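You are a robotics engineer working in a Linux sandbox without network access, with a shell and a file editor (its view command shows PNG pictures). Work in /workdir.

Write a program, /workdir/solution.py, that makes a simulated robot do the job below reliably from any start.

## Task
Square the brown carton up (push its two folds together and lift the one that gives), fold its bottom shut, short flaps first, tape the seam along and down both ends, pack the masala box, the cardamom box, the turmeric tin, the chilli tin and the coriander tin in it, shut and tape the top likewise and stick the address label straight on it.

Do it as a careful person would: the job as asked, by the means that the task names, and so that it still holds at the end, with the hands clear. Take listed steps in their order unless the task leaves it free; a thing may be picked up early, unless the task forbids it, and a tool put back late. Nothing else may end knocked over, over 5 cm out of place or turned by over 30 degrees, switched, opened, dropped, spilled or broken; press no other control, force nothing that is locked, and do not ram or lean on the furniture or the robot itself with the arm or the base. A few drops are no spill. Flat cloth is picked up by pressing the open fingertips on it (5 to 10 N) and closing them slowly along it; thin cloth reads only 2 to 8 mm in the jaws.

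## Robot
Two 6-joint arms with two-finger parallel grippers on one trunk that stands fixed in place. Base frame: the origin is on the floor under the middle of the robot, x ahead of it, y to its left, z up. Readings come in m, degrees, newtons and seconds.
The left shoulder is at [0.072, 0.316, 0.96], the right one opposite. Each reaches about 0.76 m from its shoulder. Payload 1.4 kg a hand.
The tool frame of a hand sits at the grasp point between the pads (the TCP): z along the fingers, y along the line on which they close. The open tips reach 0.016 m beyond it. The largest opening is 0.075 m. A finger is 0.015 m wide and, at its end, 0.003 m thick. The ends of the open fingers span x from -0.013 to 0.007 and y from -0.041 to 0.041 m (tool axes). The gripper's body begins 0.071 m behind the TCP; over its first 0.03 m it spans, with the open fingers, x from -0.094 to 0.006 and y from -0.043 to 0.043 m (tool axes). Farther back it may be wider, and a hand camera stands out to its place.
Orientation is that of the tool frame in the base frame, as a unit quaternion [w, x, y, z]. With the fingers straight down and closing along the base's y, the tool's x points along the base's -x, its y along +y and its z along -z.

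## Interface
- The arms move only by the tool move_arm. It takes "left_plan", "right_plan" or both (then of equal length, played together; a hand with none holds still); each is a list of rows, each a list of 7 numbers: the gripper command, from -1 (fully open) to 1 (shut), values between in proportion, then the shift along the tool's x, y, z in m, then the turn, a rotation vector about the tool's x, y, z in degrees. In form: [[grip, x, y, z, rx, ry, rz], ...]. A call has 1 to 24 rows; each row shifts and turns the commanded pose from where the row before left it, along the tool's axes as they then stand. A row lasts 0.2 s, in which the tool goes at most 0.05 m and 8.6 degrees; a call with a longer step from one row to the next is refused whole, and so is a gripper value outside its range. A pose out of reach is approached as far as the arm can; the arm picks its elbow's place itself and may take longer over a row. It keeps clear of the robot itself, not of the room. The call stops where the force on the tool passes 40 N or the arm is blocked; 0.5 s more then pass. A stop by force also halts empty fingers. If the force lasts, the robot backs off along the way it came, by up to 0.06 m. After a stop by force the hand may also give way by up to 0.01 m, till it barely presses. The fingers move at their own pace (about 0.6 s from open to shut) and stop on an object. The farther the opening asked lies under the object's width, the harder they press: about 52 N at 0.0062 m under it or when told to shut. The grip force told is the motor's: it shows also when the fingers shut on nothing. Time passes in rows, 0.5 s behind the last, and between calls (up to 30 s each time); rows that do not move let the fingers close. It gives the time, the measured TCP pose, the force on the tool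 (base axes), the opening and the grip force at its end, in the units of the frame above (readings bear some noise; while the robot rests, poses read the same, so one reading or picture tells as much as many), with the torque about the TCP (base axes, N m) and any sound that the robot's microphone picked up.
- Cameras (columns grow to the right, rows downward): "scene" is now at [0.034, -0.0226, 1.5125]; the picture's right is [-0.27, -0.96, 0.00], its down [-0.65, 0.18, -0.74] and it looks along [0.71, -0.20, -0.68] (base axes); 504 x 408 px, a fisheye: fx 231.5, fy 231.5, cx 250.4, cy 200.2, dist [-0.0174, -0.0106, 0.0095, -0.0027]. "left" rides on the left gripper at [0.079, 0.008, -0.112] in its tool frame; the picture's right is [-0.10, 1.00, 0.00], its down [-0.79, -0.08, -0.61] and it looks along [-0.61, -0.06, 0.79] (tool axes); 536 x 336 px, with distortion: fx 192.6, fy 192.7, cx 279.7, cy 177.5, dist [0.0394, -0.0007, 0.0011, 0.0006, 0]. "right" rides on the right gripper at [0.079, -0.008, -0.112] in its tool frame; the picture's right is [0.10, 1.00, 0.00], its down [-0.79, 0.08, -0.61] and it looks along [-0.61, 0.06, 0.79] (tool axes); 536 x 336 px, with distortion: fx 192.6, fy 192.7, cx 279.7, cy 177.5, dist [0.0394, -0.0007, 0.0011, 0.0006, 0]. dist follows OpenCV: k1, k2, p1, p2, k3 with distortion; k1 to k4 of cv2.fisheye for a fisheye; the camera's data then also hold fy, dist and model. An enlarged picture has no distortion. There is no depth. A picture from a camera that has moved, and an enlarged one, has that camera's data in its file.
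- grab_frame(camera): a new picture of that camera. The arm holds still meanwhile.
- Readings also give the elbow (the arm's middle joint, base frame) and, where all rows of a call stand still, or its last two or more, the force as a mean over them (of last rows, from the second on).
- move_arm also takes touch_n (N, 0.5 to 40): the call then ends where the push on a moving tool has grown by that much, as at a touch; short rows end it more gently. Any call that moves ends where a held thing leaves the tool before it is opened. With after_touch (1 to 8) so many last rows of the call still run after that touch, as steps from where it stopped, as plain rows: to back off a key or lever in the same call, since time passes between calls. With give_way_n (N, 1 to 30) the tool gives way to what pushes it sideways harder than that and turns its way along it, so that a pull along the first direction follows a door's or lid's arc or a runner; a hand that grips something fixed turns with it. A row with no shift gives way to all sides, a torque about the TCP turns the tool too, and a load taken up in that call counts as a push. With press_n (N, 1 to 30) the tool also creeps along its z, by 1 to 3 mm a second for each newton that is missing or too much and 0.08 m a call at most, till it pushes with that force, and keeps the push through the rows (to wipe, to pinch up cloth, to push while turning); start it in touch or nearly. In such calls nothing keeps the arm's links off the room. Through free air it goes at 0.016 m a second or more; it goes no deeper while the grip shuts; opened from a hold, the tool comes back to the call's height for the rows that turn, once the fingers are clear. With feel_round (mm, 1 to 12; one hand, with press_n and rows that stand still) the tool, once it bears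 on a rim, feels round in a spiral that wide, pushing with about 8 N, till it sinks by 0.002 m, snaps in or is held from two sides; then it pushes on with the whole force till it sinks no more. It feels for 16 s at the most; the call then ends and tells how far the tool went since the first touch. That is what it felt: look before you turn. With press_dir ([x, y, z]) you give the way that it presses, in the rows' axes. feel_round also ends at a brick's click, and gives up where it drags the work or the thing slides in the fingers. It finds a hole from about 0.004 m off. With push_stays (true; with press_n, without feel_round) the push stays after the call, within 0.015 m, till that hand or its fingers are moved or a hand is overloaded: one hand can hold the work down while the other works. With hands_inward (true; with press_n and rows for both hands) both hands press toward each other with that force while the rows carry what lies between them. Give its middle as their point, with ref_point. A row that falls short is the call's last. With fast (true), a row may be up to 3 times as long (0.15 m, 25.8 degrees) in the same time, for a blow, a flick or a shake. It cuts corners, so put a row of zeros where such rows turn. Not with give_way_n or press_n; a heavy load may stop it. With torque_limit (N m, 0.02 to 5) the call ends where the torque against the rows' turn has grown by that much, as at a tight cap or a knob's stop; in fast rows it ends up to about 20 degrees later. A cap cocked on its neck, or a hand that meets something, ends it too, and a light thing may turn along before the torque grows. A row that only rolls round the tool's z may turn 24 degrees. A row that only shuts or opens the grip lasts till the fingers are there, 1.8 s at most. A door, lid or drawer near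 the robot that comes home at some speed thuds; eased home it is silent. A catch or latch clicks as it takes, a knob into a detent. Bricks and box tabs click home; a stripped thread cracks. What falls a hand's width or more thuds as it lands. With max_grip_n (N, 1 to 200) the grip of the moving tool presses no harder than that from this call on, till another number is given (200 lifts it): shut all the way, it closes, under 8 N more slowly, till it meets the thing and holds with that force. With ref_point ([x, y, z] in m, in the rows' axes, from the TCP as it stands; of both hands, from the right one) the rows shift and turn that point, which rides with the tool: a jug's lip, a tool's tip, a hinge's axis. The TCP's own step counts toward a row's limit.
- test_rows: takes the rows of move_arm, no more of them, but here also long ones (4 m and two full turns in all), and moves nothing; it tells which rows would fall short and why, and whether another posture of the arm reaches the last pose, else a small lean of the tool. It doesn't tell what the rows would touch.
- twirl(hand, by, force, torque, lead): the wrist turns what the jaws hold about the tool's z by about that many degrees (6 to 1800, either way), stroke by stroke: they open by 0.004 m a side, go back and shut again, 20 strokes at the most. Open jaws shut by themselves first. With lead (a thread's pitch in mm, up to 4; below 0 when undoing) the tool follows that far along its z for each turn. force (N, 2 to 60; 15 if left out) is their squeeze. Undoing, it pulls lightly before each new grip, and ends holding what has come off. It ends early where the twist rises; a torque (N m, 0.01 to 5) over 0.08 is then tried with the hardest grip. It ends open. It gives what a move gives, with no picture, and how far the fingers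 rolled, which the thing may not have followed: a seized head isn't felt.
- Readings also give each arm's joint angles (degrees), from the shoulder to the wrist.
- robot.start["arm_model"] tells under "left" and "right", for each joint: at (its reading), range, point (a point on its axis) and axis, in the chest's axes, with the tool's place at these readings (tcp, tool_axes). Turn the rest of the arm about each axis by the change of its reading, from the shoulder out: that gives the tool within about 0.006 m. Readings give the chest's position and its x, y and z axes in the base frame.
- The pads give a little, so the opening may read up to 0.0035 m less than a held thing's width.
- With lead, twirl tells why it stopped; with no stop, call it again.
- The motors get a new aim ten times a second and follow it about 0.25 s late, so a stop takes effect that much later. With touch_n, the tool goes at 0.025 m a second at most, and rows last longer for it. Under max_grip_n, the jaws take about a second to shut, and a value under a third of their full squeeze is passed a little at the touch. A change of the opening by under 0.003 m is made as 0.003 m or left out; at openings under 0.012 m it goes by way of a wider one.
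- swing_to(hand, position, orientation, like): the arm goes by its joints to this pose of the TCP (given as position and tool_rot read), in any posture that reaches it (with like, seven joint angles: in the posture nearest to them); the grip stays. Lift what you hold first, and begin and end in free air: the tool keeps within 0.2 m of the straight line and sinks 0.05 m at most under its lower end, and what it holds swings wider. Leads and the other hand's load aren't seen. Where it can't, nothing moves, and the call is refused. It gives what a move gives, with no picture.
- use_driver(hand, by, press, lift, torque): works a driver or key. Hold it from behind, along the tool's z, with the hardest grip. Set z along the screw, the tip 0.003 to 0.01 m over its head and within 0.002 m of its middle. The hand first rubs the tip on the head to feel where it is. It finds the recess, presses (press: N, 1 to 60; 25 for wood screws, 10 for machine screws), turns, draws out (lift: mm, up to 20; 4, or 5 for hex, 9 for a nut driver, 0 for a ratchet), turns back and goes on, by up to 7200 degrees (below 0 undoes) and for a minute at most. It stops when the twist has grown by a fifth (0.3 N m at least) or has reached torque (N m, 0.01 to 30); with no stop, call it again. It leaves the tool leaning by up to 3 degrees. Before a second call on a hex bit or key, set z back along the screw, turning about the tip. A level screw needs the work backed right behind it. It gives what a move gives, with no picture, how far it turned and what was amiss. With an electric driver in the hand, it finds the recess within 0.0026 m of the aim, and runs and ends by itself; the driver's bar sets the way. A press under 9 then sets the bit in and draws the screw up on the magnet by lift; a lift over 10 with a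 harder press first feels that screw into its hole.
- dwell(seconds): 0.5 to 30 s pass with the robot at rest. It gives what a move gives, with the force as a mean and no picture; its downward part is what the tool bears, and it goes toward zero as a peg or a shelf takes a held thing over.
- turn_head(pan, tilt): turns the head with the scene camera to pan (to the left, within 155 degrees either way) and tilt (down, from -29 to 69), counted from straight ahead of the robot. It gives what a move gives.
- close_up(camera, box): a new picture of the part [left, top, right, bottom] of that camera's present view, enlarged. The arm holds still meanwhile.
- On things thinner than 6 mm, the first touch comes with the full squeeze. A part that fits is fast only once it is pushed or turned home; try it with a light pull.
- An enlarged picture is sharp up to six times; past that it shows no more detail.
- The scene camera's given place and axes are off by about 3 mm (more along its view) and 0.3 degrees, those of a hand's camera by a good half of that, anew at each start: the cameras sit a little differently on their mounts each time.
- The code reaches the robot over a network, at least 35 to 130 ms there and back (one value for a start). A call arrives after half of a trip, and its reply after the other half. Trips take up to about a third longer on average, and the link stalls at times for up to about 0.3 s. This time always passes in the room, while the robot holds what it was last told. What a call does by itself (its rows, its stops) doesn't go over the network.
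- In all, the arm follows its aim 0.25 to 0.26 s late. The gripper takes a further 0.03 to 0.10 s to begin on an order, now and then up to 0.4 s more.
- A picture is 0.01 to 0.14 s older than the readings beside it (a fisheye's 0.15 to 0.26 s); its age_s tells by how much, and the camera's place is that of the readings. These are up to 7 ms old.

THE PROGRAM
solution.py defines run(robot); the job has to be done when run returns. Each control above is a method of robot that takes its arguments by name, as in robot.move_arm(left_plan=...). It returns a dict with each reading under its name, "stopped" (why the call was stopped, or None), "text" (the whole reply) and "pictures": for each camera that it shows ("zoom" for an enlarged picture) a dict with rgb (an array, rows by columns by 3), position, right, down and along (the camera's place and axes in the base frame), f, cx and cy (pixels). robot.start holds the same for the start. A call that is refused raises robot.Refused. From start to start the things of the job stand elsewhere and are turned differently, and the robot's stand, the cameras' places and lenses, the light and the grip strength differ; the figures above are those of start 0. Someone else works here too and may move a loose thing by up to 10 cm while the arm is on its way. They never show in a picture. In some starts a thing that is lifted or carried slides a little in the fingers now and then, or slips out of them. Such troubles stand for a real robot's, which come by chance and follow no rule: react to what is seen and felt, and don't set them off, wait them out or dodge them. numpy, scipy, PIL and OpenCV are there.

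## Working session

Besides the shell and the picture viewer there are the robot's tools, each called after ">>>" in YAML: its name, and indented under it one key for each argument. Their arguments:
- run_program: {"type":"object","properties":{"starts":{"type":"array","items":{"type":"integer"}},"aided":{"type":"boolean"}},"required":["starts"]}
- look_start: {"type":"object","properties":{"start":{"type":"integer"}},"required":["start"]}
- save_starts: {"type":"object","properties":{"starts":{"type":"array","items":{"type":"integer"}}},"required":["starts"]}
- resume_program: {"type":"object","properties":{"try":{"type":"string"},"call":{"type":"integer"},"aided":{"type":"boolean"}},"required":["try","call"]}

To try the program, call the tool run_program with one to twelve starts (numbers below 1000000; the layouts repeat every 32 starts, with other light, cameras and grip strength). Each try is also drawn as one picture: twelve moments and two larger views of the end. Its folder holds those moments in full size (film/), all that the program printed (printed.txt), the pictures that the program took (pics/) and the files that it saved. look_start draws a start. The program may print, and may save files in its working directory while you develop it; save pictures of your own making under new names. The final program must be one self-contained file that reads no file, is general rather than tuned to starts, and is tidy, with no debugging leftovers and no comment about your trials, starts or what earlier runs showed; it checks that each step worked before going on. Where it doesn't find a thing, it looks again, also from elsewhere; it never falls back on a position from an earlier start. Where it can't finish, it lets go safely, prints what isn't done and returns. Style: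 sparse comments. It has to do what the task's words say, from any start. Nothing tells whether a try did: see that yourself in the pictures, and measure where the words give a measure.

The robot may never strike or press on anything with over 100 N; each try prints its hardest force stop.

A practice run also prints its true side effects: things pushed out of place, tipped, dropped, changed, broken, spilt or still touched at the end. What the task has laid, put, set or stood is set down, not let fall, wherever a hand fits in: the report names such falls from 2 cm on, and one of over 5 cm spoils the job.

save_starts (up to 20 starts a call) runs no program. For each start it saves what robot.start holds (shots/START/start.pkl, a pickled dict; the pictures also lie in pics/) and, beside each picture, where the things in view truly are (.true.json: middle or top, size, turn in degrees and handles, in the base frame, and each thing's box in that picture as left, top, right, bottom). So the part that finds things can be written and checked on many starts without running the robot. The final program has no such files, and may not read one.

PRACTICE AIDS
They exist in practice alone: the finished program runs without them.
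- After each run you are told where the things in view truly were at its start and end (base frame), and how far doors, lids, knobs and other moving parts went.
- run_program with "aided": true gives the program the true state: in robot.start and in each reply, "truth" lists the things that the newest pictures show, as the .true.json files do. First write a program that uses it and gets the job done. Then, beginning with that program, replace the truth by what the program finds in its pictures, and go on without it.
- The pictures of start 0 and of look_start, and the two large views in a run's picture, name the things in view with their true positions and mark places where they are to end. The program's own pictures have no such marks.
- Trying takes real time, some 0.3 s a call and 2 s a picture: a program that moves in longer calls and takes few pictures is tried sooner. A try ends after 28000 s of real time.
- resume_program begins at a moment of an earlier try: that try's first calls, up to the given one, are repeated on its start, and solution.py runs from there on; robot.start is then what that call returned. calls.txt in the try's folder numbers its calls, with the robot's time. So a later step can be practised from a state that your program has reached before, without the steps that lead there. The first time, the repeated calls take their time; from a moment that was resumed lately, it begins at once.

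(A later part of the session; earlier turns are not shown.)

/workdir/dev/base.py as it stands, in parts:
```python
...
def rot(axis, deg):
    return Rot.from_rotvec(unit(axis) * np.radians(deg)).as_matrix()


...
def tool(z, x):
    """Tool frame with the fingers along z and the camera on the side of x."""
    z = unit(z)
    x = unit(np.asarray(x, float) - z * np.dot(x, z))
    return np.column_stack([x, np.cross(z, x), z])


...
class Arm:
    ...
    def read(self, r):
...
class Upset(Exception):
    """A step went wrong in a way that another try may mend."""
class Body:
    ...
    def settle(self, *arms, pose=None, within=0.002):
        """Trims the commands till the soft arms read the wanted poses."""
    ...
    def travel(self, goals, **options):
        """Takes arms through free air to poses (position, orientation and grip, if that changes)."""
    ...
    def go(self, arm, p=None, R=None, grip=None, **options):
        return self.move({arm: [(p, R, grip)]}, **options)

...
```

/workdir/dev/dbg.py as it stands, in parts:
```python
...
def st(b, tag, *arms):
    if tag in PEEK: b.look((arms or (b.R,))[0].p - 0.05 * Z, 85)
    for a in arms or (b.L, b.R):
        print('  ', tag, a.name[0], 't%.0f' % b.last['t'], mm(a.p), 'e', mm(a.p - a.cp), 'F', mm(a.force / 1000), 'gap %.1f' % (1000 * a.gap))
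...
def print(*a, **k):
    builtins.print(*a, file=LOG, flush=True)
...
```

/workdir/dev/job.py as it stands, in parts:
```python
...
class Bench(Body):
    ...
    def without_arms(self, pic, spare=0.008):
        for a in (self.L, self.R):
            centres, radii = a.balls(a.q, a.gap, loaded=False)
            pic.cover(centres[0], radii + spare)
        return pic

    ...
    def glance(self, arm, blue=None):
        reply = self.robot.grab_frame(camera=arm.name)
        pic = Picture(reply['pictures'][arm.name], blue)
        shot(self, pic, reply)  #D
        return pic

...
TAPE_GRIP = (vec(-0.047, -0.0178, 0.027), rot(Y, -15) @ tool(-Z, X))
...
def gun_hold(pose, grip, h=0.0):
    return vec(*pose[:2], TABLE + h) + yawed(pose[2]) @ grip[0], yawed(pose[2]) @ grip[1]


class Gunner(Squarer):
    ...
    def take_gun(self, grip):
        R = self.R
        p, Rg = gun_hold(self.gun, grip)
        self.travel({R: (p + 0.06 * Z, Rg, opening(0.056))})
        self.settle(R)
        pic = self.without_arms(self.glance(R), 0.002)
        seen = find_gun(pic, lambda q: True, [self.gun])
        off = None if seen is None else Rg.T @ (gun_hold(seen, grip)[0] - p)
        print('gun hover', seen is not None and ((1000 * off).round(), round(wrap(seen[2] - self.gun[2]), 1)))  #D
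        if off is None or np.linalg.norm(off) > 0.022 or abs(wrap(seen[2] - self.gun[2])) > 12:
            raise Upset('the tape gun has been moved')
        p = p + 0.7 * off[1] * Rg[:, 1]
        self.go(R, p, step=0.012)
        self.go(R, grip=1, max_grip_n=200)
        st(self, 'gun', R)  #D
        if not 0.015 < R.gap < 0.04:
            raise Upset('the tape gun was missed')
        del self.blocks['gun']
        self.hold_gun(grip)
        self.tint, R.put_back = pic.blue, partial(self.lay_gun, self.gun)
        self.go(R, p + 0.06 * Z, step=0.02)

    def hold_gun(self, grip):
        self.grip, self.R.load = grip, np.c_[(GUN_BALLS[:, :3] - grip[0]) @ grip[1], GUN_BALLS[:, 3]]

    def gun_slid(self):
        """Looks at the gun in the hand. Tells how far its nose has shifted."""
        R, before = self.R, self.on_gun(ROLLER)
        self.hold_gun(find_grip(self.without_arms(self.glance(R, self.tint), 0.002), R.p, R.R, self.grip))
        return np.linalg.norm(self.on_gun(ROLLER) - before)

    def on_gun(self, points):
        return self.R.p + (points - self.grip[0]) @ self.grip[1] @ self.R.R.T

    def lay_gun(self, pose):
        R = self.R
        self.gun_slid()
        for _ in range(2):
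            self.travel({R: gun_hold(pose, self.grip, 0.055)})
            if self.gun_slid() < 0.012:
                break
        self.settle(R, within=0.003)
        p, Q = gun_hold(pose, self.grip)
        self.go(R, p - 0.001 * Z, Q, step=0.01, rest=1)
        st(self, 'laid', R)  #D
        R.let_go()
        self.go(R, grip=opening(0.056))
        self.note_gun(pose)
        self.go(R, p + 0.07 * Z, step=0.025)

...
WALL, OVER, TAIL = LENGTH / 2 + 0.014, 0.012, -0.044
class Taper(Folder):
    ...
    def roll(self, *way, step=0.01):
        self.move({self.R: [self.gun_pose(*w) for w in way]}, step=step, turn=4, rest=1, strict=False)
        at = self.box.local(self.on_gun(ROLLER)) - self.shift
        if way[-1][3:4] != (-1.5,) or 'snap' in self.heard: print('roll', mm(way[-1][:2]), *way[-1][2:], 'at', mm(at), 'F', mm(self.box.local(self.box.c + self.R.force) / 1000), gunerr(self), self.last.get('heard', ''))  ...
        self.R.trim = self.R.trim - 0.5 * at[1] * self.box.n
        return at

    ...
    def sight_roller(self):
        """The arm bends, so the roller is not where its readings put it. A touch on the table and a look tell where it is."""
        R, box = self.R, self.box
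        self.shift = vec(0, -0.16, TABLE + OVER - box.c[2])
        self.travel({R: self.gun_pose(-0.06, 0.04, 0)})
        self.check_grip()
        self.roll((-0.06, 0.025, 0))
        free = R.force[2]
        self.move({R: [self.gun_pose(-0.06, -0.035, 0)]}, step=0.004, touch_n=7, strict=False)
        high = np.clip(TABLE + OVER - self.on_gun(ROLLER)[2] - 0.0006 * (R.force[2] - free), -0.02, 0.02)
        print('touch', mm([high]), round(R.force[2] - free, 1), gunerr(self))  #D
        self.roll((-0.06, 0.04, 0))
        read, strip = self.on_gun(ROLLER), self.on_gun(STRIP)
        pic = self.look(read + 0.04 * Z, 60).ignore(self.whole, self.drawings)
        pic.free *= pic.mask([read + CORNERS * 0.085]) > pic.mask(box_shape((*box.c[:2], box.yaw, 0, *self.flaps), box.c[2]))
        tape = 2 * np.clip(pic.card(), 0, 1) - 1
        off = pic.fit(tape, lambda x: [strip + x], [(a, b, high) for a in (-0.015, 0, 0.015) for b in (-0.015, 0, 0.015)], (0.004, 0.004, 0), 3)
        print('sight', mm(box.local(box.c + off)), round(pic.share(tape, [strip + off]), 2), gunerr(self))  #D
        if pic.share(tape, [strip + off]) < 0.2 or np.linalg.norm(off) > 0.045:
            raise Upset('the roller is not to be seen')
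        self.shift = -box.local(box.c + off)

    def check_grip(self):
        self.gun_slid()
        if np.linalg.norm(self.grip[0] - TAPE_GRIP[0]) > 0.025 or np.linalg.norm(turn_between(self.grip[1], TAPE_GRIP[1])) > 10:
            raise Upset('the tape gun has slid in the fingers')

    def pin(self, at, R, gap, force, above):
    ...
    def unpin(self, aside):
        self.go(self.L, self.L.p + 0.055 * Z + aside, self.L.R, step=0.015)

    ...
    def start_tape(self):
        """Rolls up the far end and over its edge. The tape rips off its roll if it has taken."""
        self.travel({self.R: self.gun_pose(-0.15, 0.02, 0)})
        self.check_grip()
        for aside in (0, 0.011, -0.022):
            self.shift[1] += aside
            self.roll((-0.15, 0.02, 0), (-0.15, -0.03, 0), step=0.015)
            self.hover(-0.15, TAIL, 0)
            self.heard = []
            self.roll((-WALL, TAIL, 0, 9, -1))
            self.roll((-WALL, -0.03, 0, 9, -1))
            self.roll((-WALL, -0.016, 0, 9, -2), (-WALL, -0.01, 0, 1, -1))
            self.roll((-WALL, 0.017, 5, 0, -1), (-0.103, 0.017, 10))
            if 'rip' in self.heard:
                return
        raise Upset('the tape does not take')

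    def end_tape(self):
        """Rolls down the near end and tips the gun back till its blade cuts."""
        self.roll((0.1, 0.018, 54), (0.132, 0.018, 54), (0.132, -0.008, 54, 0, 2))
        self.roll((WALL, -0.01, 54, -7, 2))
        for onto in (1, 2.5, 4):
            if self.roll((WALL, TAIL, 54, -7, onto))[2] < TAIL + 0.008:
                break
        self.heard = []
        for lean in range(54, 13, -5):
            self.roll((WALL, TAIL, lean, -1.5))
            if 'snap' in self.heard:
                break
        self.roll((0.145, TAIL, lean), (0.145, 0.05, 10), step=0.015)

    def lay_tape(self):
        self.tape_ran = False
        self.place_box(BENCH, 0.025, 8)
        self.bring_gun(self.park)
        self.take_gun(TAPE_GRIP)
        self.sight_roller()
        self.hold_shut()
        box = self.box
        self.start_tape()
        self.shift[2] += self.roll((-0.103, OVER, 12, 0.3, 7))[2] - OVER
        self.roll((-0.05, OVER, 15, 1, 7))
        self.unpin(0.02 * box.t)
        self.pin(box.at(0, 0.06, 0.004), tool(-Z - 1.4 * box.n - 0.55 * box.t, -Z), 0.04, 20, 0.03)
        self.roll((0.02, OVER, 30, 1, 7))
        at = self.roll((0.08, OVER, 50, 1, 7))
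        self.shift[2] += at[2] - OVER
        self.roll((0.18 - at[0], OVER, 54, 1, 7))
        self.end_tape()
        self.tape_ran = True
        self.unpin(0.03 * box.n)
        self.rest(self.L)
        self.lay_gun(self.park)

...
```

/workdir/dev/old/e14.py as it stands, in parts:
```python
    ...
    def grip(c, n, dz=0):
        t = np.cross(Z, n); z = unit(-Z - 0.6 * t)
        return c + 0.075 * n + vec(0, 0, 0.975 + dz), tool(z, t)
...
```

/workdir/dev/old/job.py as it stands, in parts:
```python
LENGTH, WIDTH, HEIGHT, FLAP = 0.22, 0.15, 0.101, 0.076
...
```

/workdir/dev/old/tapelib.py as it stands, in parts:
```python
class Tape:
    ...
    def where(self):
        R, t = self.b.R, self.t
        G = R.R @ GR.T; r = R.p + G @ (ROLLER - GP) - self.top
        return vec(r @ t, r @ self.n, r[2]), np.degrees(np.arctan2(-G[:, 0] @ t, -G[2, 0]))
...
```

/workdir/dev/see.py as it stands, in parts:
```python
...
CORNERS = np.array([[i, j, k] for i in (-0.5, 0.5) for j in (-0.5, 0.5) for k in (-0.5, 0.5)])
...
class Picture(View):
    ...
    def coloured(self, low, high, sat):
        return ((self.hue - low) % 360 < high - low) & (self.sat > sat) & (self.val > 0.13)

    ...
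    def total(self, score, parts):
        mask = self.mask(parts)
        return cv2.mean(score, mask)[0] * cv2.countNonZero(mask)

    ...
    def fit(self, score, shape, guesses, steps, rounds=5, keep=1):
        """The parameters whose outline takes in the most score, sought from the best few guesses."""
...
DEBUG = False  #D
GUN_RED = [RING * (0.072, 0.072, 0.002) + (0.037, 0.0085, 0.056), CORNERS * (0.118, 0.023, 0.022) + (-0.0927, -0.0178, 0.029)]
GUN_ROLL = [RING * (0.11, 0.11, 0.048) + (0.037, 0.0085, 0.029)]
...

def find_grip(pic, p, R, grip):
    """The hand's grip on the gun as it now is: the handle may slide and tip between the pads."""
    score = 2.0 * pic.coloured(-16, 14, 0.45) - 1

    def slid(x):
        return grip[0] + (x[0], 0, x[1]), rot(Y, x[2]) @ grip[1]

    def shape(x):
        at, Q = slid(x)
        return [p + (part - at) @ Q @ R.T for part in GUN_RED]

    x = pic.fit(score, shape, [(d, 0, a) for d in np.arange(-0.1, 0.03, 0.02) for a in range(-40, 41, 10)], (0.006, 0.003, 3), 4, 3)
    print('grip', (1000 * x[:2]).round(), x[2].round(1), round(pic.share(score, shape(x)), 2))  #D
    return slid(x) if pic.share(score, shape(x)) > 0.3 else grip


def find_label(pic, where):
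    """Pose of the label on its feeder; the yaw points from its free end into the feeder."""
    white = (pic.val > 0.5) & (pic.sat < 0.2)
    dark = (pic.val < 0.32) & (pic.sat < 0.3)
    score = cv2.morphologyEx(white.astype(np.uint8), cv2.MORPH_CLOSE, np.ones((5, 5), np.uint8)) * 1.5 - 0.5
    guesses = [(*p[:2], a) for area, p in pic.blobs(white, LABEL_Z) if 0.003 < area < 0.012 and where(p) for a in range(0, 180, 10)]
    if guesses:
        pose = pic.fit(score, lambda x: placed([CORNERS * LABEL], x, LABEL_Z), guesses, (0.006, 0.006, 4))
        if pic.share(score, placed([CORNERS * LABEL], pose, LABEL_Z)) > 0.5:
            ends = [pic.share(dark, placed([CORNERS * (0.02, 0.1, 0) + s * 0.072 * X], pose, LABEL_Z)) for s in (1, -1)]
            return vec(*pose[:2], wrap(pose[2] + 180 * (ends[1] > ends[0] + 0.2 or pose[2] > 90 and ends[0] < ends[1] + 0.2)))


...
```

```bash
cd /workdir/dev; cat > ed.py <<'E'
def sub(s, a, b, new):
    assert s.count(a) == 1, (s.count(a), a)
    i = s.index(a); j = s.index(b, i); return s[:i] + new + s[j:]
def rep(s, a, b):
    assert s.count(a) == 1, (s.count(a), a); return s.replace(a, b)
class F:
    def __init__(self, name): self.name = name
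    def __enter__(self): self.s = open(self.name).read(); return self
    def __exit__(self, t, *a):
        if t is None: open(self.name, 'w').write(self.s)
    def sub(self, a, b, new): self.s = sub(self.s, a, b, new)
    def rep(self, a, b): self.s = rep(self.s, a, b)
E
python3 - <<'E'
from ed import *
with F('see.py') as f:
    f.sub("def find_grip(","def find_label(pic, where)",'''def find_slip(pic, p, R, grip):
    """The hand's new grip on the gun, if the handle has slid or tipped between the pads."""
    score = np.where(pic.coloured(-16, 14, 0.45), 1, -1.0 * (pic.val > 0.16)) * pic.free

    def slid(x):
        return grip[0] + (x[0], 0, x[1]), rot(Y, x[2]) @ grip[1]

    def shape(x):
        at, Q = slid(x)
        return [p + (part - at) @ Q @ R.T for part in GUN_RED]

    x = pic.fit(score, shape, [(d, 0, a) for d in np.arange(-0.1, 0.03, 0.02) for a in range(-40, 41, 10)], (0.006, 0.003, 3), 4, 3)
    print('grip', (1000 * x[:2]).round(), x[2].round(1), round(pic.total(score, shape((0, 0, 0)))), round(pic.total(score, shape(x))))  #D
    if pic.total(score, shape((0, 0, 0))) < 0.75 * pic.total(score, shape(x)):
        return slid(x)


''')
    f.rep("RING * (0.072, 0.072, 0.002) + (0.037, 0.0085, 0.056), CORNERS * (0.118, 0.023, 0.022) + (-0.0927, -0.0178, 0.029)]","RING * (0.071, 0.071, 0.002) + (0.037, 0.0085, 0.056), CORNERS * (0.124, 0.022, 0.021) + (-0.0897, -0.0178, 0.029)]")
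with F('job.py') as f:
    f.sub("    def gun_slid(self):","    def on_gun(",'''    def gun_slid(self):
        R = self.R
        if self.taping and (grip := find_slip(self.without_arms(self.glance(R, self.tint), 0.002), R.p, R.R, self.grip)):
            self.hold_gun(grip)
            return True

''')
    f.rep("self.tint, R.put_back = pic.blue, partial(self.lay_gun, self.gun)","self.taping, self.tint, R.put_back = grip is TAPE_GRIP, pic.blue, partial(self.lay_gun, self.gun)")
    f.sub("        self.gun_slid()\n        for _ in range(2):","        st(self, 'laid'",'''        self.gun_slid()
        self.travel({R: gun_hold(pose, self.grip, 0.055)})
        if self.gun_slid():
            self.travel({R: gun_hold(pose, self.grip, 0.055)})
        self.settle(R, within=0.003)
        unsure = self.taping and self.grip is not TAPE_GRIP
        self.go(R, *gun_hold(pose, self.grip, -0.001 - 0.01 * unsure), step=0.01, rest=1, strict=False)
''')
    f.sub("        self.gun_slid()\n        if np.linalg.norm(self.grip[0]","            raise Upset('the tape gun has slid",'''        if self.gun_slid():
''')
E
./upto tape_seam
```

```text
(no output)
```

>>> resume_program:
  try: "088_start67"
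  call: 195
  aided: true

```text
start 67: the program crashed; ended at 565 s after 67 calls; force stops 0; side effects: none; picture: runs/093_start67/film.png
truly, at the start (base frame, m): brown carton middle [0.424, 0.126, 0.742], turned -91.0 degrees; masala box middle [0.315, 0.299, 0.758], turned -98.0 degrees; brown carton inside top [0.379, 0.127, 0.818], turned -91.0 degrees; cardamom box middle [0.584, 0.362, 0.758], turned 14.0 degrees; turmeric tin middle [0.396, 0.35, 0.76], turned -86.0 degrees; chilli tin middle [0.507, 0.467, 0.76], turned 75.0 degrees; coriander tin middle [0.622, 0.484, 0.76], turned -100.0 degrees; address label middle [0.494, -0.416, 0.815], turned -95.0 degrees; brown carton back bottom flap middle [0.332, -0.022, 0.751], turned to 0.0 degrees (shut 90.0, open 0.0); brown carton back wall middle [0.421, -0.024, 0.751], turned to 178.0 degrees (shut 90.0, open 0.0); brown carton front bottom flap middle [0.335, 0.128, 0.742], turned to 0.0 degrees (shut 90.0, open 0.0); brown carton left bottom flap middle [0.34, 0.163, 0.748], turned to 0.0 degrees (shut 90.0, open 0.0); brown carton left wall middle [0.425, 0.161, 0.748], turned to 2.0 degrees (shut 90.0, open 0.0); brown carton back top flap middle [0.51, -0.026, 0.751], turned to 0.0 degrees (shut 90.0, open 0.0); brown carton front top flap middle [0.513, 0.124, 0.742], turned to 0.0 degrees (shut 90.0, open 0.0); brown carton left top flap middle [0.509, 0.159, 0.748], turned to 0.0 degrees (shut 90.0, open 0.0)
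truly, at the end (base frame, m): brown carton middle [0.36, 0.279, 0.866], turned 138.0 degrees; masala box middle [0.328, 0.554, 0.758], turned -134.0 degrees; brown carton inside top [0.309, 0.221, 0.911], turned 138.0 degrees; cardamom box middle [0.584, 0.362, 0.758], turned 14.0 degrees; turmeric tin middle [0.397, 0.464, 0.76], turned -69.0 degrees; chilli tin middle [0.507, 0.467, 0.76], turned 75.0 degrees; coriander tin middle [0.622, 0.484, 0.76], turned -100.0 degrees; red tape gun middle [0.378, -0.252, 0.769], turned -65.0 degrees; brown carton right wall middle [0.223, 0.297, 0.866], turned to 88.3 degrees (shut 90.0, open 0.0); brown carton left wall middle [0.39, 0.148, 0.866], turned to 88.3 degrees (shut 90.0, open 0.0); brown carton right bottom flap middle [0.251, 0.271, 0.909], turned to 96.5 degrees (shut 90.0, open 0.0); brown carton right top flap middle [0.223, 0.297, 0.782], turned to -0.1 degrees (shut 90.0, open 0.0); brown carton back top flap middle [0.254, 0.167, 0.778], turned to 0.2 degrees (shut 90.0, open 0.0); brown carton back wall middle [0.254, 0.167, 0.866], turned to 91.7 degrees (shut 90.0, open 0.0); brown carton left bottom flap middle [0.363, 0.174, 0.908], turned to 97.6 degrees (shut 90.0, open 0.0); brown carton back bottom flap middle [0.273, 0.187, 0.944], turned to 46.3 degrees (shut 90.0, open 0.0)
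truly, parts that move: brown carton back bottom flap turns from 90 (shut) to 0 (open) degrees: 0 at the start, 0 to 85.1 on the way, 46.3 at the end; brown carton back wall turns from 90 (shut) to 0 (open) degrees: 178 at the start, 87.6 to 178 on the way, 91.7 at the end; brown carton front bottom flap turns from 90 (shut) to 0 (open) degrees: 0 at the start, 0 to 90.5 on the way, 53.1 at the end; brown carton left bottom flap turns from 90 (shut) to 0 (open) degrees: 0 at the start, 0 to 97.9 on the way, 97.6 at the end; brown carton left wall turns from 90 (shut) to 0 (open) degrees: 2 at the start, 2 to 92.4 on the way, 88.3 at the end; brown carton back top flap turns from 90 (shut) to 0 (open) degrees: 0 at the start, -1.3 to 0.8 on the way, 0.2 at the end; brown carton front top flap turns from 90 (shut) to 0 (open) degrees: 0 at the start, 0 to 1.5 on the way, 1 at the end; brown carton left top flap turns from 90 (shut) to 0 (open) degrees: 0 at the start, 0 to 0.1 on the way, 0.1 at the end
Traceback (most recent call last):
  File "solution.py", line 2174, in run
    stages(Job(robot), ALL, LAST)
    ~~~~~~^^^^^^^^^^^^^^^^^^^^^^^
  File "solution.py", line 2167, in stages
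    try: getattr(b, name.rstrip('0123456789'))()
         ~~~~~~~~~~~~~~~~~~~~~~~~~~~~~~~~~~~~~^^
  File "solution.py", line 1898, in tape_seam
    self.until(self.taped, 'the seam is not taped', self.lay_tape, tries=4)
    ~~~~~~~~~~^^^^^^^^^^^^^^^^^^^^^^^^^^^^^^^^^^^^^^^^^^^^^^^^^^^^^^^^^^^^^
  File "solution.py", line 871, in until
    self.attempt(step, *args)
    ~~~~~~~~~~~~^^^^^^^^^^^^^
  File "solution.py", line 863, in attempt
    step(*args)
    ~~~~^^^^^^^
  File "solution.py", line 1886, in lay_tape
    self.lay_gun(self.park)
    ~~~~~~~~~~~~^^^^^^^^^^^
  File "solution.py", line 1297, in lay_gun
    self.go(R, p + 0.07 * Z, step=0.025)
               ^
NameError: name 'p' is not defined. Did you mean: 'np'?
```

```bash
cd /workdir; ./lg1 093 67 . 70
```

```text
resumed after shut_bottom 0.0011
gun hover (([ 2., -2., 1.]), (0.0))
 gun r t450 338,-207,767 e -2,0,0 F 0,0,3 gap 21.7
grip [-1. -5.] -2.0 11665 11970
roll -60,25 0 at -67,2,27 F 0,0,-2 err 3,-3,-5 true -61,-162,-143 
 [t=462.5] STOP stopped in row 12 (right hand): the force on the tool changed by as much as was asked
touch -3 -1.0 err 4,1,-4 true -64,-144,-166
roll -60,40 0 at -66,5,44 F 0,-1,-8 err 4,-1,-8 true -59,-156,-130 
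sight 5,-2,-3 0.97 err 4,-1,-8 true -59,-156,-130
 pin l t479 384,59,932 e 15,-12,13 F -4,1,21 gap 74.4
seen box 446,19 150,0,90,90,90,90 err -6,3 -0.5 90
raised [0. 0.]
grip [-2. -5.] -0.0 11529 12005
roll -150,-30 0 at -154,2,-32 F -7,5,-3 err 6,-2,-11 true -146,0,-40 
roll -150,-44 0 at -154,2,-46 F -6,5,-2 err 6,-4,-11 true -147,-3,-54 
roll -124,-44 0 9 -1 at -113,4,-43 F -12,0,-4 err -10,-8,-8 true -122,-6,-49 rip
roll -124,-30 0 9 -1 at -113,4,-31 F -9,2,-8 err -10,-8,-7 true -122,-6,-35 rip
roll -124,-10 0 1 -1 at -123,0,-6 F 0,0,-7 err 0,-4,-11 true -121,-4,-14 rip
roll -103,17 10 at -106,3,25 F -4,4,-2 err 0,-5,-9 true -105,-3,20 
roll -103,12 12 0.3 7 at -118,-18,4 F -6,3,-1 err -3,-5,-7 true -119,-24,0 
roll -50,12 15 1 7 at -106,-27,3 F -14,3,-2 err -10,-8,-4 true -119,-31,-7 
 [t=508.0] heard: snap
 pin l t514 480,81,924 e 5,-32,31 F -2,0,17 gap 40.0
roll 20,12 30 1 7 at 3,-22,-9 F -7,3,-1 err -7,-7,-8 true -131,-37,-23 
roll 80,12 50 1 7 at 49,-14,8 F -9,-6,-1 err -9,-7,-1 true -121,-35,2 
 [t=522.6] the left upper arm leant on something, up to 11 N: 
roll 131,12 54 1 7 at 117,12,5 F -9,-6,-2 err -11,6,-5 true -137,-29,-10 
roll 132,-8 54 0 2 at 119,25,9 F -2,-1,2 err -8,8,-5 true -132,-27,-6 
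roll 124,-10 54 -7 2 at 93,0,9 F 3,6,-4 err -3,13,-8 true -133,-21,-9 
roll 124,-44 54 -7 1 at 82,-2,-3 F 0,-1,4 err -5,12,-3 true -145,-18,-16 
roll 124,-44 54 -7 2.5 at 81,-2,-3 F -2,-2,3 err -6,12,-4 true -145,-17,-17 
roll 124,-44 54 -7 4 at 81,-1,-4 F 0,-1,3 err -5,12,-3 true -145,-17,-17 
roll 145,50 10 at 141,0,64 F 0,-5,-7 err 3,8,-9 true -100,-78,46 
grip [-5. -3.] -1.4 8775 10761
grip [ 0. -12.] -9.2 8599 10692
 laid r t564 342,-211,771 e 3,-6,5 F 1,0,0 gap 21.7
```

```bash
cd /workdir/dev; python3 - <<'E'
from ed import *
with F('job.py') as f:
    f.rep("self.go(R, p + 0.07 * Z, step=0.025)\n\n    def ease","self.go(R, R.p + 0.07 * Z, step=0.025)\n\n    def ease")
    f.rep("self.roll((-WALL, 0.017, 5, 0, -1), (-0.103, 0.017, 10))","self.roll((-WALL, 0.018, 5, 0, -1), (-0.093, 0.018, 10, 1))")
    f.sub("        self.shift[2] += self.roll((-0.103, OVER","        self.end_tape()",'''        self.shift[2] += self.press_on(-0.093, 12)[2] - OVER
        self.press_on(-0.05, 15)
        self.unpin(0.02 * box.t)
        self.pin(box.at(0, 0.06, 0.004), tool(-Z - 1.4 * box.n - 0.55 * box.t, -Z), 0.04, 20, 0.03)
        self.press_on(0.02, 30)
        at = self.press_on(0.08, 50)
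        self.shift[2] += at[2] - OVER
        self.roll((0.18 - at[0], OVER, 54, 1, 7))
''')
    f.rep("    def end_tape(self):",'''    def press_on(self, s, lean):
        at = self.roll((s, OVER, lean, 1, 7))
        if at[0] < max(s - 0.04, -LENGTH / 2 - 0.004) or abs(at[1]) > 0.025:
            raise Upset('the roller has left the seam')
        return at

    def end_tape(self):''')
    f.rep("        free = R.force[2]\n","")
    f.rep(" - 0.0006 * (R.force[2] - free), -0.02"," - 0.002, -0.02")
    f.rep("round(R.force[2] - free, 1), ","")
E
./upto lay_label
```

```text
(no output)
```

>>> resume_program:
  try: "088_start67"
  call: 195
  aided: true

```text
start 67: the program ran to its end; ended at 1430 s after 488 calls; force stops 0; side effects: none; picture: runs/094_start67/film.png
truly, at the start (base frame, m): brown carton middle [0.424, 0.126, 0.742], turned -91.0 degrees; masala box middle [0.315, 0.299, 0.758], turned -98.0 degrees; brown carton inside top [0.379, 0.127, 0.818], turned -91.0 degrees; cardamom box middle [0.584, 0.362, 0.758], turned 14.0 degrees; turmeric tin middle [0.396, 0.35, 0.76], turned -86.0 degrees; chilli tin middle [0.507, 0.467, 0.76], turned 75.0 degrees; coriander tin middle [0.622, 0.484, 0.76], turned -100.0 degrees; address label middle [0.494, -0.416, 0.815], turned -95.0 degrees; brown carton back bottom flap middle [0.332, -0.022, 0.751], turned to 0.0 degrees (shut 90.0, open 0.0); brown carton back wall middle [0.421, -0.024, 0.751], turned to 178.0 degrees (shut 90.0, open 0.0); brown carton front bottom flap middle [0.335, 0.128, 0.742], turned to 0.0 degrees (shut 90.0, open 0.0); brown carton left bottom flap middle [0.34, 0.163, 0.748], turned to 0.0 degrees (shut 90.0, open 0.0); brown carton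 left wall middle [0.425, 0.161, 0.748], turned to 2.0 degrees (shut 90.0, open 0.0); brown carton back top flap middle [0.51, -0.026, 0.751], turned to 0.0 degrees (shut 90.0, open 0.0); brown carton front top flap middle [0.513, 0.124, 0.742], turned to 0.0 degrees (shut 90.0, open 0.0); brown carton left top flap middle [0.509, 0.159, 0.748], turned to 0.0 degrees (shut 90.0, open 0.0)
truly, at the end (base frame, m): brown carton middle [0.402, 0.085, 0.792], turned 17.0 degrees; coriander tin middle [0.408, 0.006, 0.766], turned -96.0 degrees; address label middle [0.494, -0.416, 0.815], turned -95.0 degrees
truly, parts that move: brown carton back bottom flap turns from 90 (shut) to 0 (open) degrees: 0 at the start, 0 to 90.5 on the way, 90 at the end; brown carton back wall turns from 90 (shut) to 0 (open) degrees: 178 at the start, 92.5 to 178 on the way, 92.5 at the end; brown carton front bottom flap turns from 90 (shut) to 0 (open) degrees: 0 at the start, 0 to 90.5 on the way, 90 at the end; brown carton left bottom flap turns from 90 (shut) to 0 (open) degrees: 0 at the start, 0 to 97.9 on the way, 89.7 at the end; brown carton left wall turns from 90 (shut) to 0 (open) degrees: 2 at the start, 2 to 87.5 on the way, 87.5 at the end; brown carton back top flap turns from 90 (shut) to 0 (open) degrees: 0 at the start, -66.6 to 90.3 on the way, 90.2 at the end; brown carton front top flap turns from 90 (shut) to 0 (open) degrees: 0 at the start, -65.2 to 90.3 on the way, 90.2 at the end; brown carton left top flap turns from 90 (shut) to 0 (open) degrees: 0 at the start, -77.6 to 114.7 on the way, 89.9 at the end
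FAILED turn_box the carton could not be slid into its place
```

```bash
cd /workdir; ./lg1 094 67 . 300 | grep -v "^ *T: b[a-z][a-z]=\|^ lay\|^ T: address"
```

```text
resumed after shut_bottom 0.0011
gun hover (([ 1., -3., 0.]), (0.0))
 gun r t449 337,-206,766 e -3,2,-1 F 1,0,4 gap 21.7
grip [-2. -0.] 2.7 12096 12421
roll -60,25 0 at -67,1,28 F 0,-1,-2 err 2,-4,-8 true -63,-164,-145 
 [t=461.1] STOP stopped in row 12 (right hand): the force on the tool changed by as much as was asked
touch -6 err 2,-6,-6 true -65,-151,-168
roll -60,40 0 at -66,6,44 F 1,0,-8 err 2,-5,-7 true -62,-160,-128 
sight 2,-5,-6 0.99 err 2,-5,-7 true -62,-160,-128
 pin l t480 382,65,928 e 33,-20,20 F 0,-2,22 gap 74.4
seen box 447,20 149,0,90,90,90,90 err -6,3 -0.2 90
raised [0. 0.]
grip [ 0. -9.] -3.5 11718 12223
roll -150,-30 0 at -155,2,-31 F -6,6,-2 err 6,-6,-9 true -143,-1,-34 
roll -150,-44 0 at -154,2,-44 F -6,5,-2 err 5,-4,-9 true -144,0,-48 
roll -124,-44 0 9 -1 at -112,6,-43 F -14,4,-2 err -11,-7,-7 true -123,0,-44 rip
roll -124,-30 0 9 -1 at -110,4,-31 F -8,1,-7 err -9,-8,-7 true -122,-3,-32 
roll -124,-10 0 1 -1 at -126,2,-5 F -4,2,-6 err 0,-8,-10 true -120,-6,-9 rip
roll -93,18 10 1 at -80,-2,18 F -5,5,-2 err 3,-6,-10 true -71,-7,14 
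 [t=499.4] heard: snap, rip
roll -93,12 12 1 7 at -78,-5,11 F -2,2,7 err -1,-3,-6 true -74,-8,11 snap, rip
roll -50,12 15 1 7 at -45,0,12 F -2,3,4 err -1,-5,-6 true -41,-5,11 rip
 pin l t516 482,85,924 e 5,-30,33 F -1,-1,18 gap 40.0
roll 20,12 30 1 7 at 25,3,12 F -1,3,5 err -4,-5,-6 true 17,-3,10 rip, rip
roll 80,12 50 1 7 at 86,1,11 F -2,-1,5 err -5,-4,-4 true 78,-3,11 rip, rip
roll 94,12 54 1 7 at 99,0,12 F -1,-1,4 err -6,-4,-2 true 91,-4,13 
roll 132,-8 54 0 2 at 139,-4,-13 F -1,0,-2 err -5,-1,-6 true 132,-4,-15 rip
roll 124,-10 54 -7 2 at 123,-5,-15 F 6,-3,-4 err 4,-1,-7 true 129,-3,-18 rip
roll 124,-44 54 -7 1 at 123,-1,-46 F 8,-2,-2 err 2,-1,-7 true 127,1,-49 rip
 [t=535.2] heard: snap
roll 124,-44 39 -1.5 at 125,6,-34 F 4,5,-5 err 1,-3,-10 true 128,7,-40 snap
roll 145,50 10 at 143,7,58 F 0,-2,-7 err 5,-5,-11 true 149,6,51 
grip [ 0. -9.] -4.4 11483 12139
grip [-7. 1.] 5.6 11260 12542
 laid r t560 340,-206,767 e 1,-1,1 F 1,-1,-2 gap 21.7
seen box 448,23 151,0,90,90,90,90 err -5,1 0.9 90
raised [0. 0.]
taped [0.19 0.29 0.28 0.29 0.3 0.3 0.31] 0.21
== tape_seam @261 t=570 cpu=7
 clamp l t588 483,107,869 e 17,7,-2 F 5,11,-3 gap 54.9
 clamp r t588 403,-48,884 e 3,-27,-25 F -7,-15,2 gap 0.0
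 T: bc 495,89,866/155/90
slack 0.0014840817908204629
lying [ 0.4116 0.0166 -12. ]
 rolled l t598 482,140,864 e 5,-1,5 F -6,-1,1 gap 54.9
 rolled r t598 428,-122,860 e 1,1,-3 F 4,0,-3 gap 0.0
stands [25226. 26372.] [ 0.4094 0.0115 -8.875 ]
 flap r t627 339,23,991 e 3,0,8 F 0,1,-2 gap 3.1
pitch 22
 hung r t632 535,-42,956 e 6,-5,5 F -6,-3,-4 gap 2.8
 set r t636 532,-36,910 e 3,0,7 F 3,1,1 gap 2.8
stands [28677. 25574.] [ 0.4373 0.0242 146.3 0. 0.25 0. 0. 10. ]
seen box 437,24 146,0,0,0,0,10 err -2,-2 0.3 90
== turn_over @290 t=647 cpu=11
 spread l t667 509,144,877 e -4,-9,17 F -2,-2,6 gap 0.0
 spread r t667 362,-87,876 e 9,12,13 F 0,1,9 gap 0.0
 spread l t685 283,116,868 e 7,-2,5 F 1,-1,3 gap 0.0
 spread r t685 560,-89,863 e -7,4,2 F -6,-1,4 gap 0.0
 T: bc 465,89,792/-34/90 btf=-32 lbf=96 ltf=-78 rbf=96 rtf=-85
seen box 426,25 149,0,-40,-72,-28,-35 err 2,0 1.5 90
== spread_flaps @315 t=704 cpu=15
hover masala box 20 -34 53 -7
UPSET pack_one the masala box has been moved
seen box 426,25 148,0,-40,-72,-28,-35 err 3,1 1.2 90
AGAIN the masala box is not in the carton
hover masala box 20 2 5 0
 grip l t722 419,579,768 e -1,1,0 F 0,-1,1 gap 47.1
 [t=724.5] STOP stopped in row 1 (left hand): the held thing left the tool
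UPSET pack_one stopped in row 1 (left hand): the held thing left the tool; the commanded pose is now the measured one
seen box 426,25 149,0,-40,-72,-28,-35 err 2,0 1.7 90
AGAIN the masala box is not in the carton
hover masala box 20 4 5 1
 grip l t738 426,588,767 e 0,2,-1 F -1,-1,1 gap 47.4
held 11,-7 6,-6,-10
 put l t752 472,-32,783 e 1,0,6 F 1,1,2 gap 47.4
 inside masala box -11,9,3 4 4
seen box 428,26 148,0,-40,-72,-28,-35 err 3,0 1.9 90
hover cardamom box 20 0 2 -6
 grip l t774 588,365,768 e 5,1,0 F -2,0,1 gap 47.7
held 10,1 8,-1,-14
 put l t788 501,21,784 e -2,1,7 F -2,-1,3 gap 47.7
 inside cardamom box 0,-3,0 -2 1
seen box 434,33 148,0,-40,-72,-28,-35 err 3,0 1.4 90
hover turmeric tin 4 2 3 0
 grip l t808 397,469,768 e 2,2,0 F 0,0,1 gap 52.4
held 5,-3 6,-3,-9
 put l t823 353,50,784 e -6,6,9 F 0,2,15 gap 52.4
 inside turmeric tin 4,5,3 79 2
seen box 433,21 145,0,-40,-72,-28,-35 err 2,0 1.8 90
hover chilli tin 4 2 3 0
 grip l t842 505,471,770 e 0,0,2 F 0,0,2 gap 52.7
held 6,-3 7,-4,-6
 put l t856 392,94,784 e -6,5,11 F -2,-2,18 gap 52.1
 inside chilli tin 6,-6,2 53 0
seen box 446,27 147,0,-41,-72,-30,-34 err 2,-2 1.8 90
hover coriander tin 32 2 3 0
 grip l t878 624,490,768 e 3,1,0 F -2,-1,2 gap 52.4
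 put l t883 480,436,767 e 4,1,5 F 0,1,1 gap 52.4
hover coriander tin 16 3 4 0
 grip l t893 477,438,770 e 2,0,2 F 0,0,1 gap 52.4
held 7,-3 6,-3,-14
 put l t906 434,38,781 e -4,2,5 F 0,0,3 gap 52.4
 inside coriander tin 0,0,1 65 5
seen box 447,27 147,0,-41,-72,-29,-34 err 3,-1 1.6 90
== pack @451 t=919 cpu=29
 T: bc 488,91,792/-35/90 btf=-31 lbf=90 ltf=115 rbf=90 rtf=112
short [([ 0.059, -0.012, -0.022]), ([-0.059, -0.006, -0.02 ])]
 T: bc 488,91,792/-35/90 btf=-31 ftf=-31 lbf=90 ltf=59 rtf=57
 long l t962 482,49,894 e -4,2,5 F -1,5,5 gap 0.0
 long r t962 475,-28,861 e 0,-3,7 F -2,-2,4 gap 0.0
 T: bc 489,90,792/-35/90 btf=-31 fbf=90 ftf=71 ltf=89 rbf=90 rtf=88
 shut l t980 480,39,855 e -4,-10,13 F 0,-2,6 gap 0.0
 shut r t980 429,3,859 e 14,17,16 F 2,2,6 gap 0.0
seen box 445,26 145,0,90,90,46,44 err -1,-2 -0.2 90
== shut_top @485 t=997 cpu=31
gun hover (([ 0., -1., 0.]), (0.3))
 gun r t1010 339,-208,766 e -1,0,-1 F -2,-1,2 gap 21.7
grip [-2. -2.] 1.8 12764 12907
roll -60,25 0 at -60,6,30 F -1,-1,-1 err 3,-2,-5 true -57,-158,-66 
 [t=1023.6] STOP stopped in row 13 (right hand): the force on the tool changed by as much as was asked
touch -4 err 4,2,-3 true -66,-142,-91
roll -60,40 0 at -66,5,44 F 1,0,-7 err 2,-1,-5 true -63,-158,-51 
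sight 3,0,-4 0.97 err 4,-2,-5 true -61,-159,-51
 pin l t1039 380,66,858 e 20,-20,15 F -3,2,23 gap 74.4
seen box 445,25 145,0,90,90,90,90 err 0,-2 0.2 90
raised [0. 0.]
 [t=1042.3] heard: thud
 [t=1042.3] STOP stopped in row 7 (right hand): the held thing left the tool
UPSET lay_tape stopped in row 7 (right hand): the held thing left the tool; the commanded pose is now the measured one
seen box 447,26 145,0,90,90,90,90 err 2,-3 0.2 90
raised [0.23 0.93]
taped [ 0.03 0.04 -0.05 -0.12 0.06 0.03 0.02] -0.0
AGAIN the seam is not taped
gun move [ 0.57 -0.137 192.3 ] [ 0.375 -0.24 -65. ] 37 -18.39 1.0
gun hover (([-5., 2., 3.]), (-0.2))
 gun r t1076 651,-100,772 e 2,0,6 F 1,0,2 gap 21.7
 laid r t1089 321,-170,769 e -2,0,4 F -1,-1,6 gap 21.7
gun hover (([ 2., -1., 1.]), (0.9))
 gun r t1115 335,-203,767 e 0,-1,0 F -1,0,3 gap 21.7
grip [ 0. -2.] 0.0 12725 12818
roll -60,25 0 at -60,6,31 F 0,0,-2 err 2,-1,-5 true -61,-156,-65 
 [t=1126.6] STOP stopped in row 14 (right hand): the force on the tool changed by as much as was asked
touch -4 err 2,2,-3 true -73,-139,-92
roll -60,40 0 at -67,8,46 F -2,3,-6 err 5,-1,-4 true -65,-154,-49 
sight 4,-1,-4 0.98 err 3,-3,-4 true -67,-156,-49
 pin l t1145 381,74,855 e 49,-33,25 F 4,-4,17 gap 74.4
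seen box 446,27 146,0,90,90,90,90 err 1,-2 0.6 90
raised [0. 0.]
grip [-1. 0.] 1.6 12951 13019
roll -150,-30 0 at -157,5,-25 F -1,1,-2 err 4,1,-6 true -159,8,-26 
roll -150,-44 0 at -157,1,-39 F 1,1,-2 err 4,-1,-5 true -159,2,-40 
roll -124,-44 0 9 -1 at -106,4,-48 F -11,3,-3 err -10,-3,-6 true -128,2,-50 rip
roll -124,-30 0 9 -1 at -106,4,-36 F -8,1,-7 err -9,-3,-6 true -127,1,-39 rip
roll -124,-10 0 1 -1 at -116,2,-10 F -2,1,-6 err -1,-2,-8 true -129,1,-14 rip
roll -93,18 10 1 at -81,2,19 F -3,5,-3 err 0,-2,-8 true -94,1,16 
roll -93,12 12 1 7 at -77,-2,11 F -2,3,6 err 1,0,-3 true -89,-2,11 rip
roll -50,12 15 1 7 at -44,0,12 F -2,2,6 err -2,-2,-2 true -59,-1,13 rip
 pin l t1179 484,92,850 e 2,-31,36 F 0,-1,21 gap 40.0
roll 20,12 30 1 7 at 31,1,12 F -1,0,4 err -2,-1,-3 true 15,0,12 rip, rip
roll 80,12 50 1 7 at 87,-2,12 F -2,-2,5 err -6,-1,-1 true 67,-5,14 rip, rip
roll 93,12 54 1 7 at 98,-3,12 F -2,-1,6 err -5,-1,-2 true 79,-5,12 rip
roll 132,-8 54 0 2 at 142,-4,-16 F 0,0,-2 err -4,0,-4 true 124,-6,-18 
roll 124,-10 54 -7 2 at 131,-4,-19 F 9,-3,-2 err 3,1,-8 true 120,-5,-25 rip
 [t=1192.7] heard: rip, snap, rip
roll 124,-44 54 -7 1 at 132,0,-52 F 7,-2,-1 err 4,3,-7 true 122,1,-57 rip, snap, rip
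 [t=1197.6] heard: snap
roll 124,-44 39 -1.5 at 136,4,-41 F 5,5,-6 err 1,0,-10 true 122,3,-49 snap
roll 145,50 10 at 148,5,55 F 1,3,-6 err 5,-3,-10 true 139,0,47 
grip [ 0. -2.] -1.0 12679 12705
grip [-6. -1.] 2.5 9848 11704
 laid r t1223 339,-206,767 e 0,-1,1 F -1,1,-2 gap 21.7
seen box 440,31 145,0,90,90,90,90 err 1,-2 0.1 90
raised [0. 0.]
taped [0.28 0.28 0.29 0.28 0.29 0.28 0.29] 0.15
== tape_seam2 @603 t=1234 cpu=41
gun move [ 0.376 -0.244 294.75 ] [ 0.485 -0.228 3.125] 0 1.0 1.0
gun hover (([2., 0., 0.]), (0.4))
 gun r t1242 326,-173,765 e 2,1,-1 F 2,0,3 gap 21.7
 laid r t1251 402,-252,765 e 1,-1,0 F -1,0,1 gap 21.7
== return_gun @619 t=1262 cpu=43
 pinch l t1278 485,103,824 e 20,14,-14 F 12,10,0 gap 0.0
 pinch r t1278 397,-38,830 e -25,-17,-14 F -11,-15,6 gap 0.0
 T: bc 484,97,792/-35/90
 steered l t1279 427,104,823 e 6,25,-17 F 6,20,6 gap 0.0
 steered r t1279 445,-63,827 e -11,-22,-11 F -3,-17,7 gap 0.0
 T: bc 447,97,792/-2/90
seen box 435,20 208,0,90,90,90,90 err -5,-1 18.0 90
seen box 443,22 191,0,90,90,90,90 err 3,1 0.5 90
 pinch l t1311 430,102,831 e -8,19,-9 F -8,16,10 gap 0.0
 pinch r t1311 454,-66,826 e 12,-18,-11 F 0,-12,2 gap 0.0
 T: bc 428,95,792/10/90
 steered l t1312 428,100,828 e 6,27,-14 F 4,16,8 gap 0.0
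 steered r t1312 463,-63,820 e 17,-20,-12 F -2,-14,2 gap 0.0
 T: bc 428,95,792/10/90
seen box 435,20 208,0,90,90,90,90 err 3,5 14.0 90
seen box 433,16 194,0,90,90,90,90 err 2,1 0.2 90
 pinch l t1344 416,95,830 e -11,20,-11 F -7,17,9 gap 0.0
 pinch r t1344 450,-70,825 e 14,-17,-12 F 2,-12,-1 gap 0.0
 T: bc 414,88,792/14/90
 steered l t1346 414,95,828 e -7,22,-15 F 3,14,7 gap 0.0
 steered r t1346 469,-64,823 e 22,-21,-10 F -1,-16,1 gap 0.0
 T: bc 414,88,792/14/90
seen box 435,20 208,0,90,90,90,90 err 8,6 12.0 90
seen box 429,15 196,0,90,90,90,90 err 2,1 0.2 90
 pinch l t1378 411,92,832 e -11,19,-10 F -6,16,9 gap 0.0
 pinch r t1378 445,-74,823 e 12,-21,-13 F 5,-11,0 gap 0.0
 T: bc 409,84,792/15/90
 steered l t1379 411,92,830 e -10,20,-12 F 1,12,6 gap 0.0
 steered r t1379 464,-68,820 e 17,-24,-13 F -1,-17,3 gap 0.0
 T: bc 409,84,792/15/90
seen box 435,20 208,0,90,90,90,90 err 10,9 12.0 90
seen box 427,13 196,0,90,90,90,90 err 2,1 0.5 90
 pinch l t1412 408,92,832 e -12,22,-10 F -8,18,12 gap 0.0
 pinch r t1412 446,-72,825 e 15,-16,-10 F 6,-12,0 gap 0.0
 T: bc 405,84,792/16/90
 steered l t1414 408,93,831 e -13,20,-12 F 0,12,7 gap 0.0
 steered r t1414 469,-64,823 e 22,-21,-10 F 1,-16,2 gap 0.0
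 T: bc 405,84,792/16/90
seen box 435,20 208,0,90,90,90,90 err 11,8 11.0 90
seen box 427,14 197,0,90,90,90,90 err 2,2 0.2 90
FAILED turn_box the carton could not be slid into its place
 T: bc 402,85,792/17/90
```

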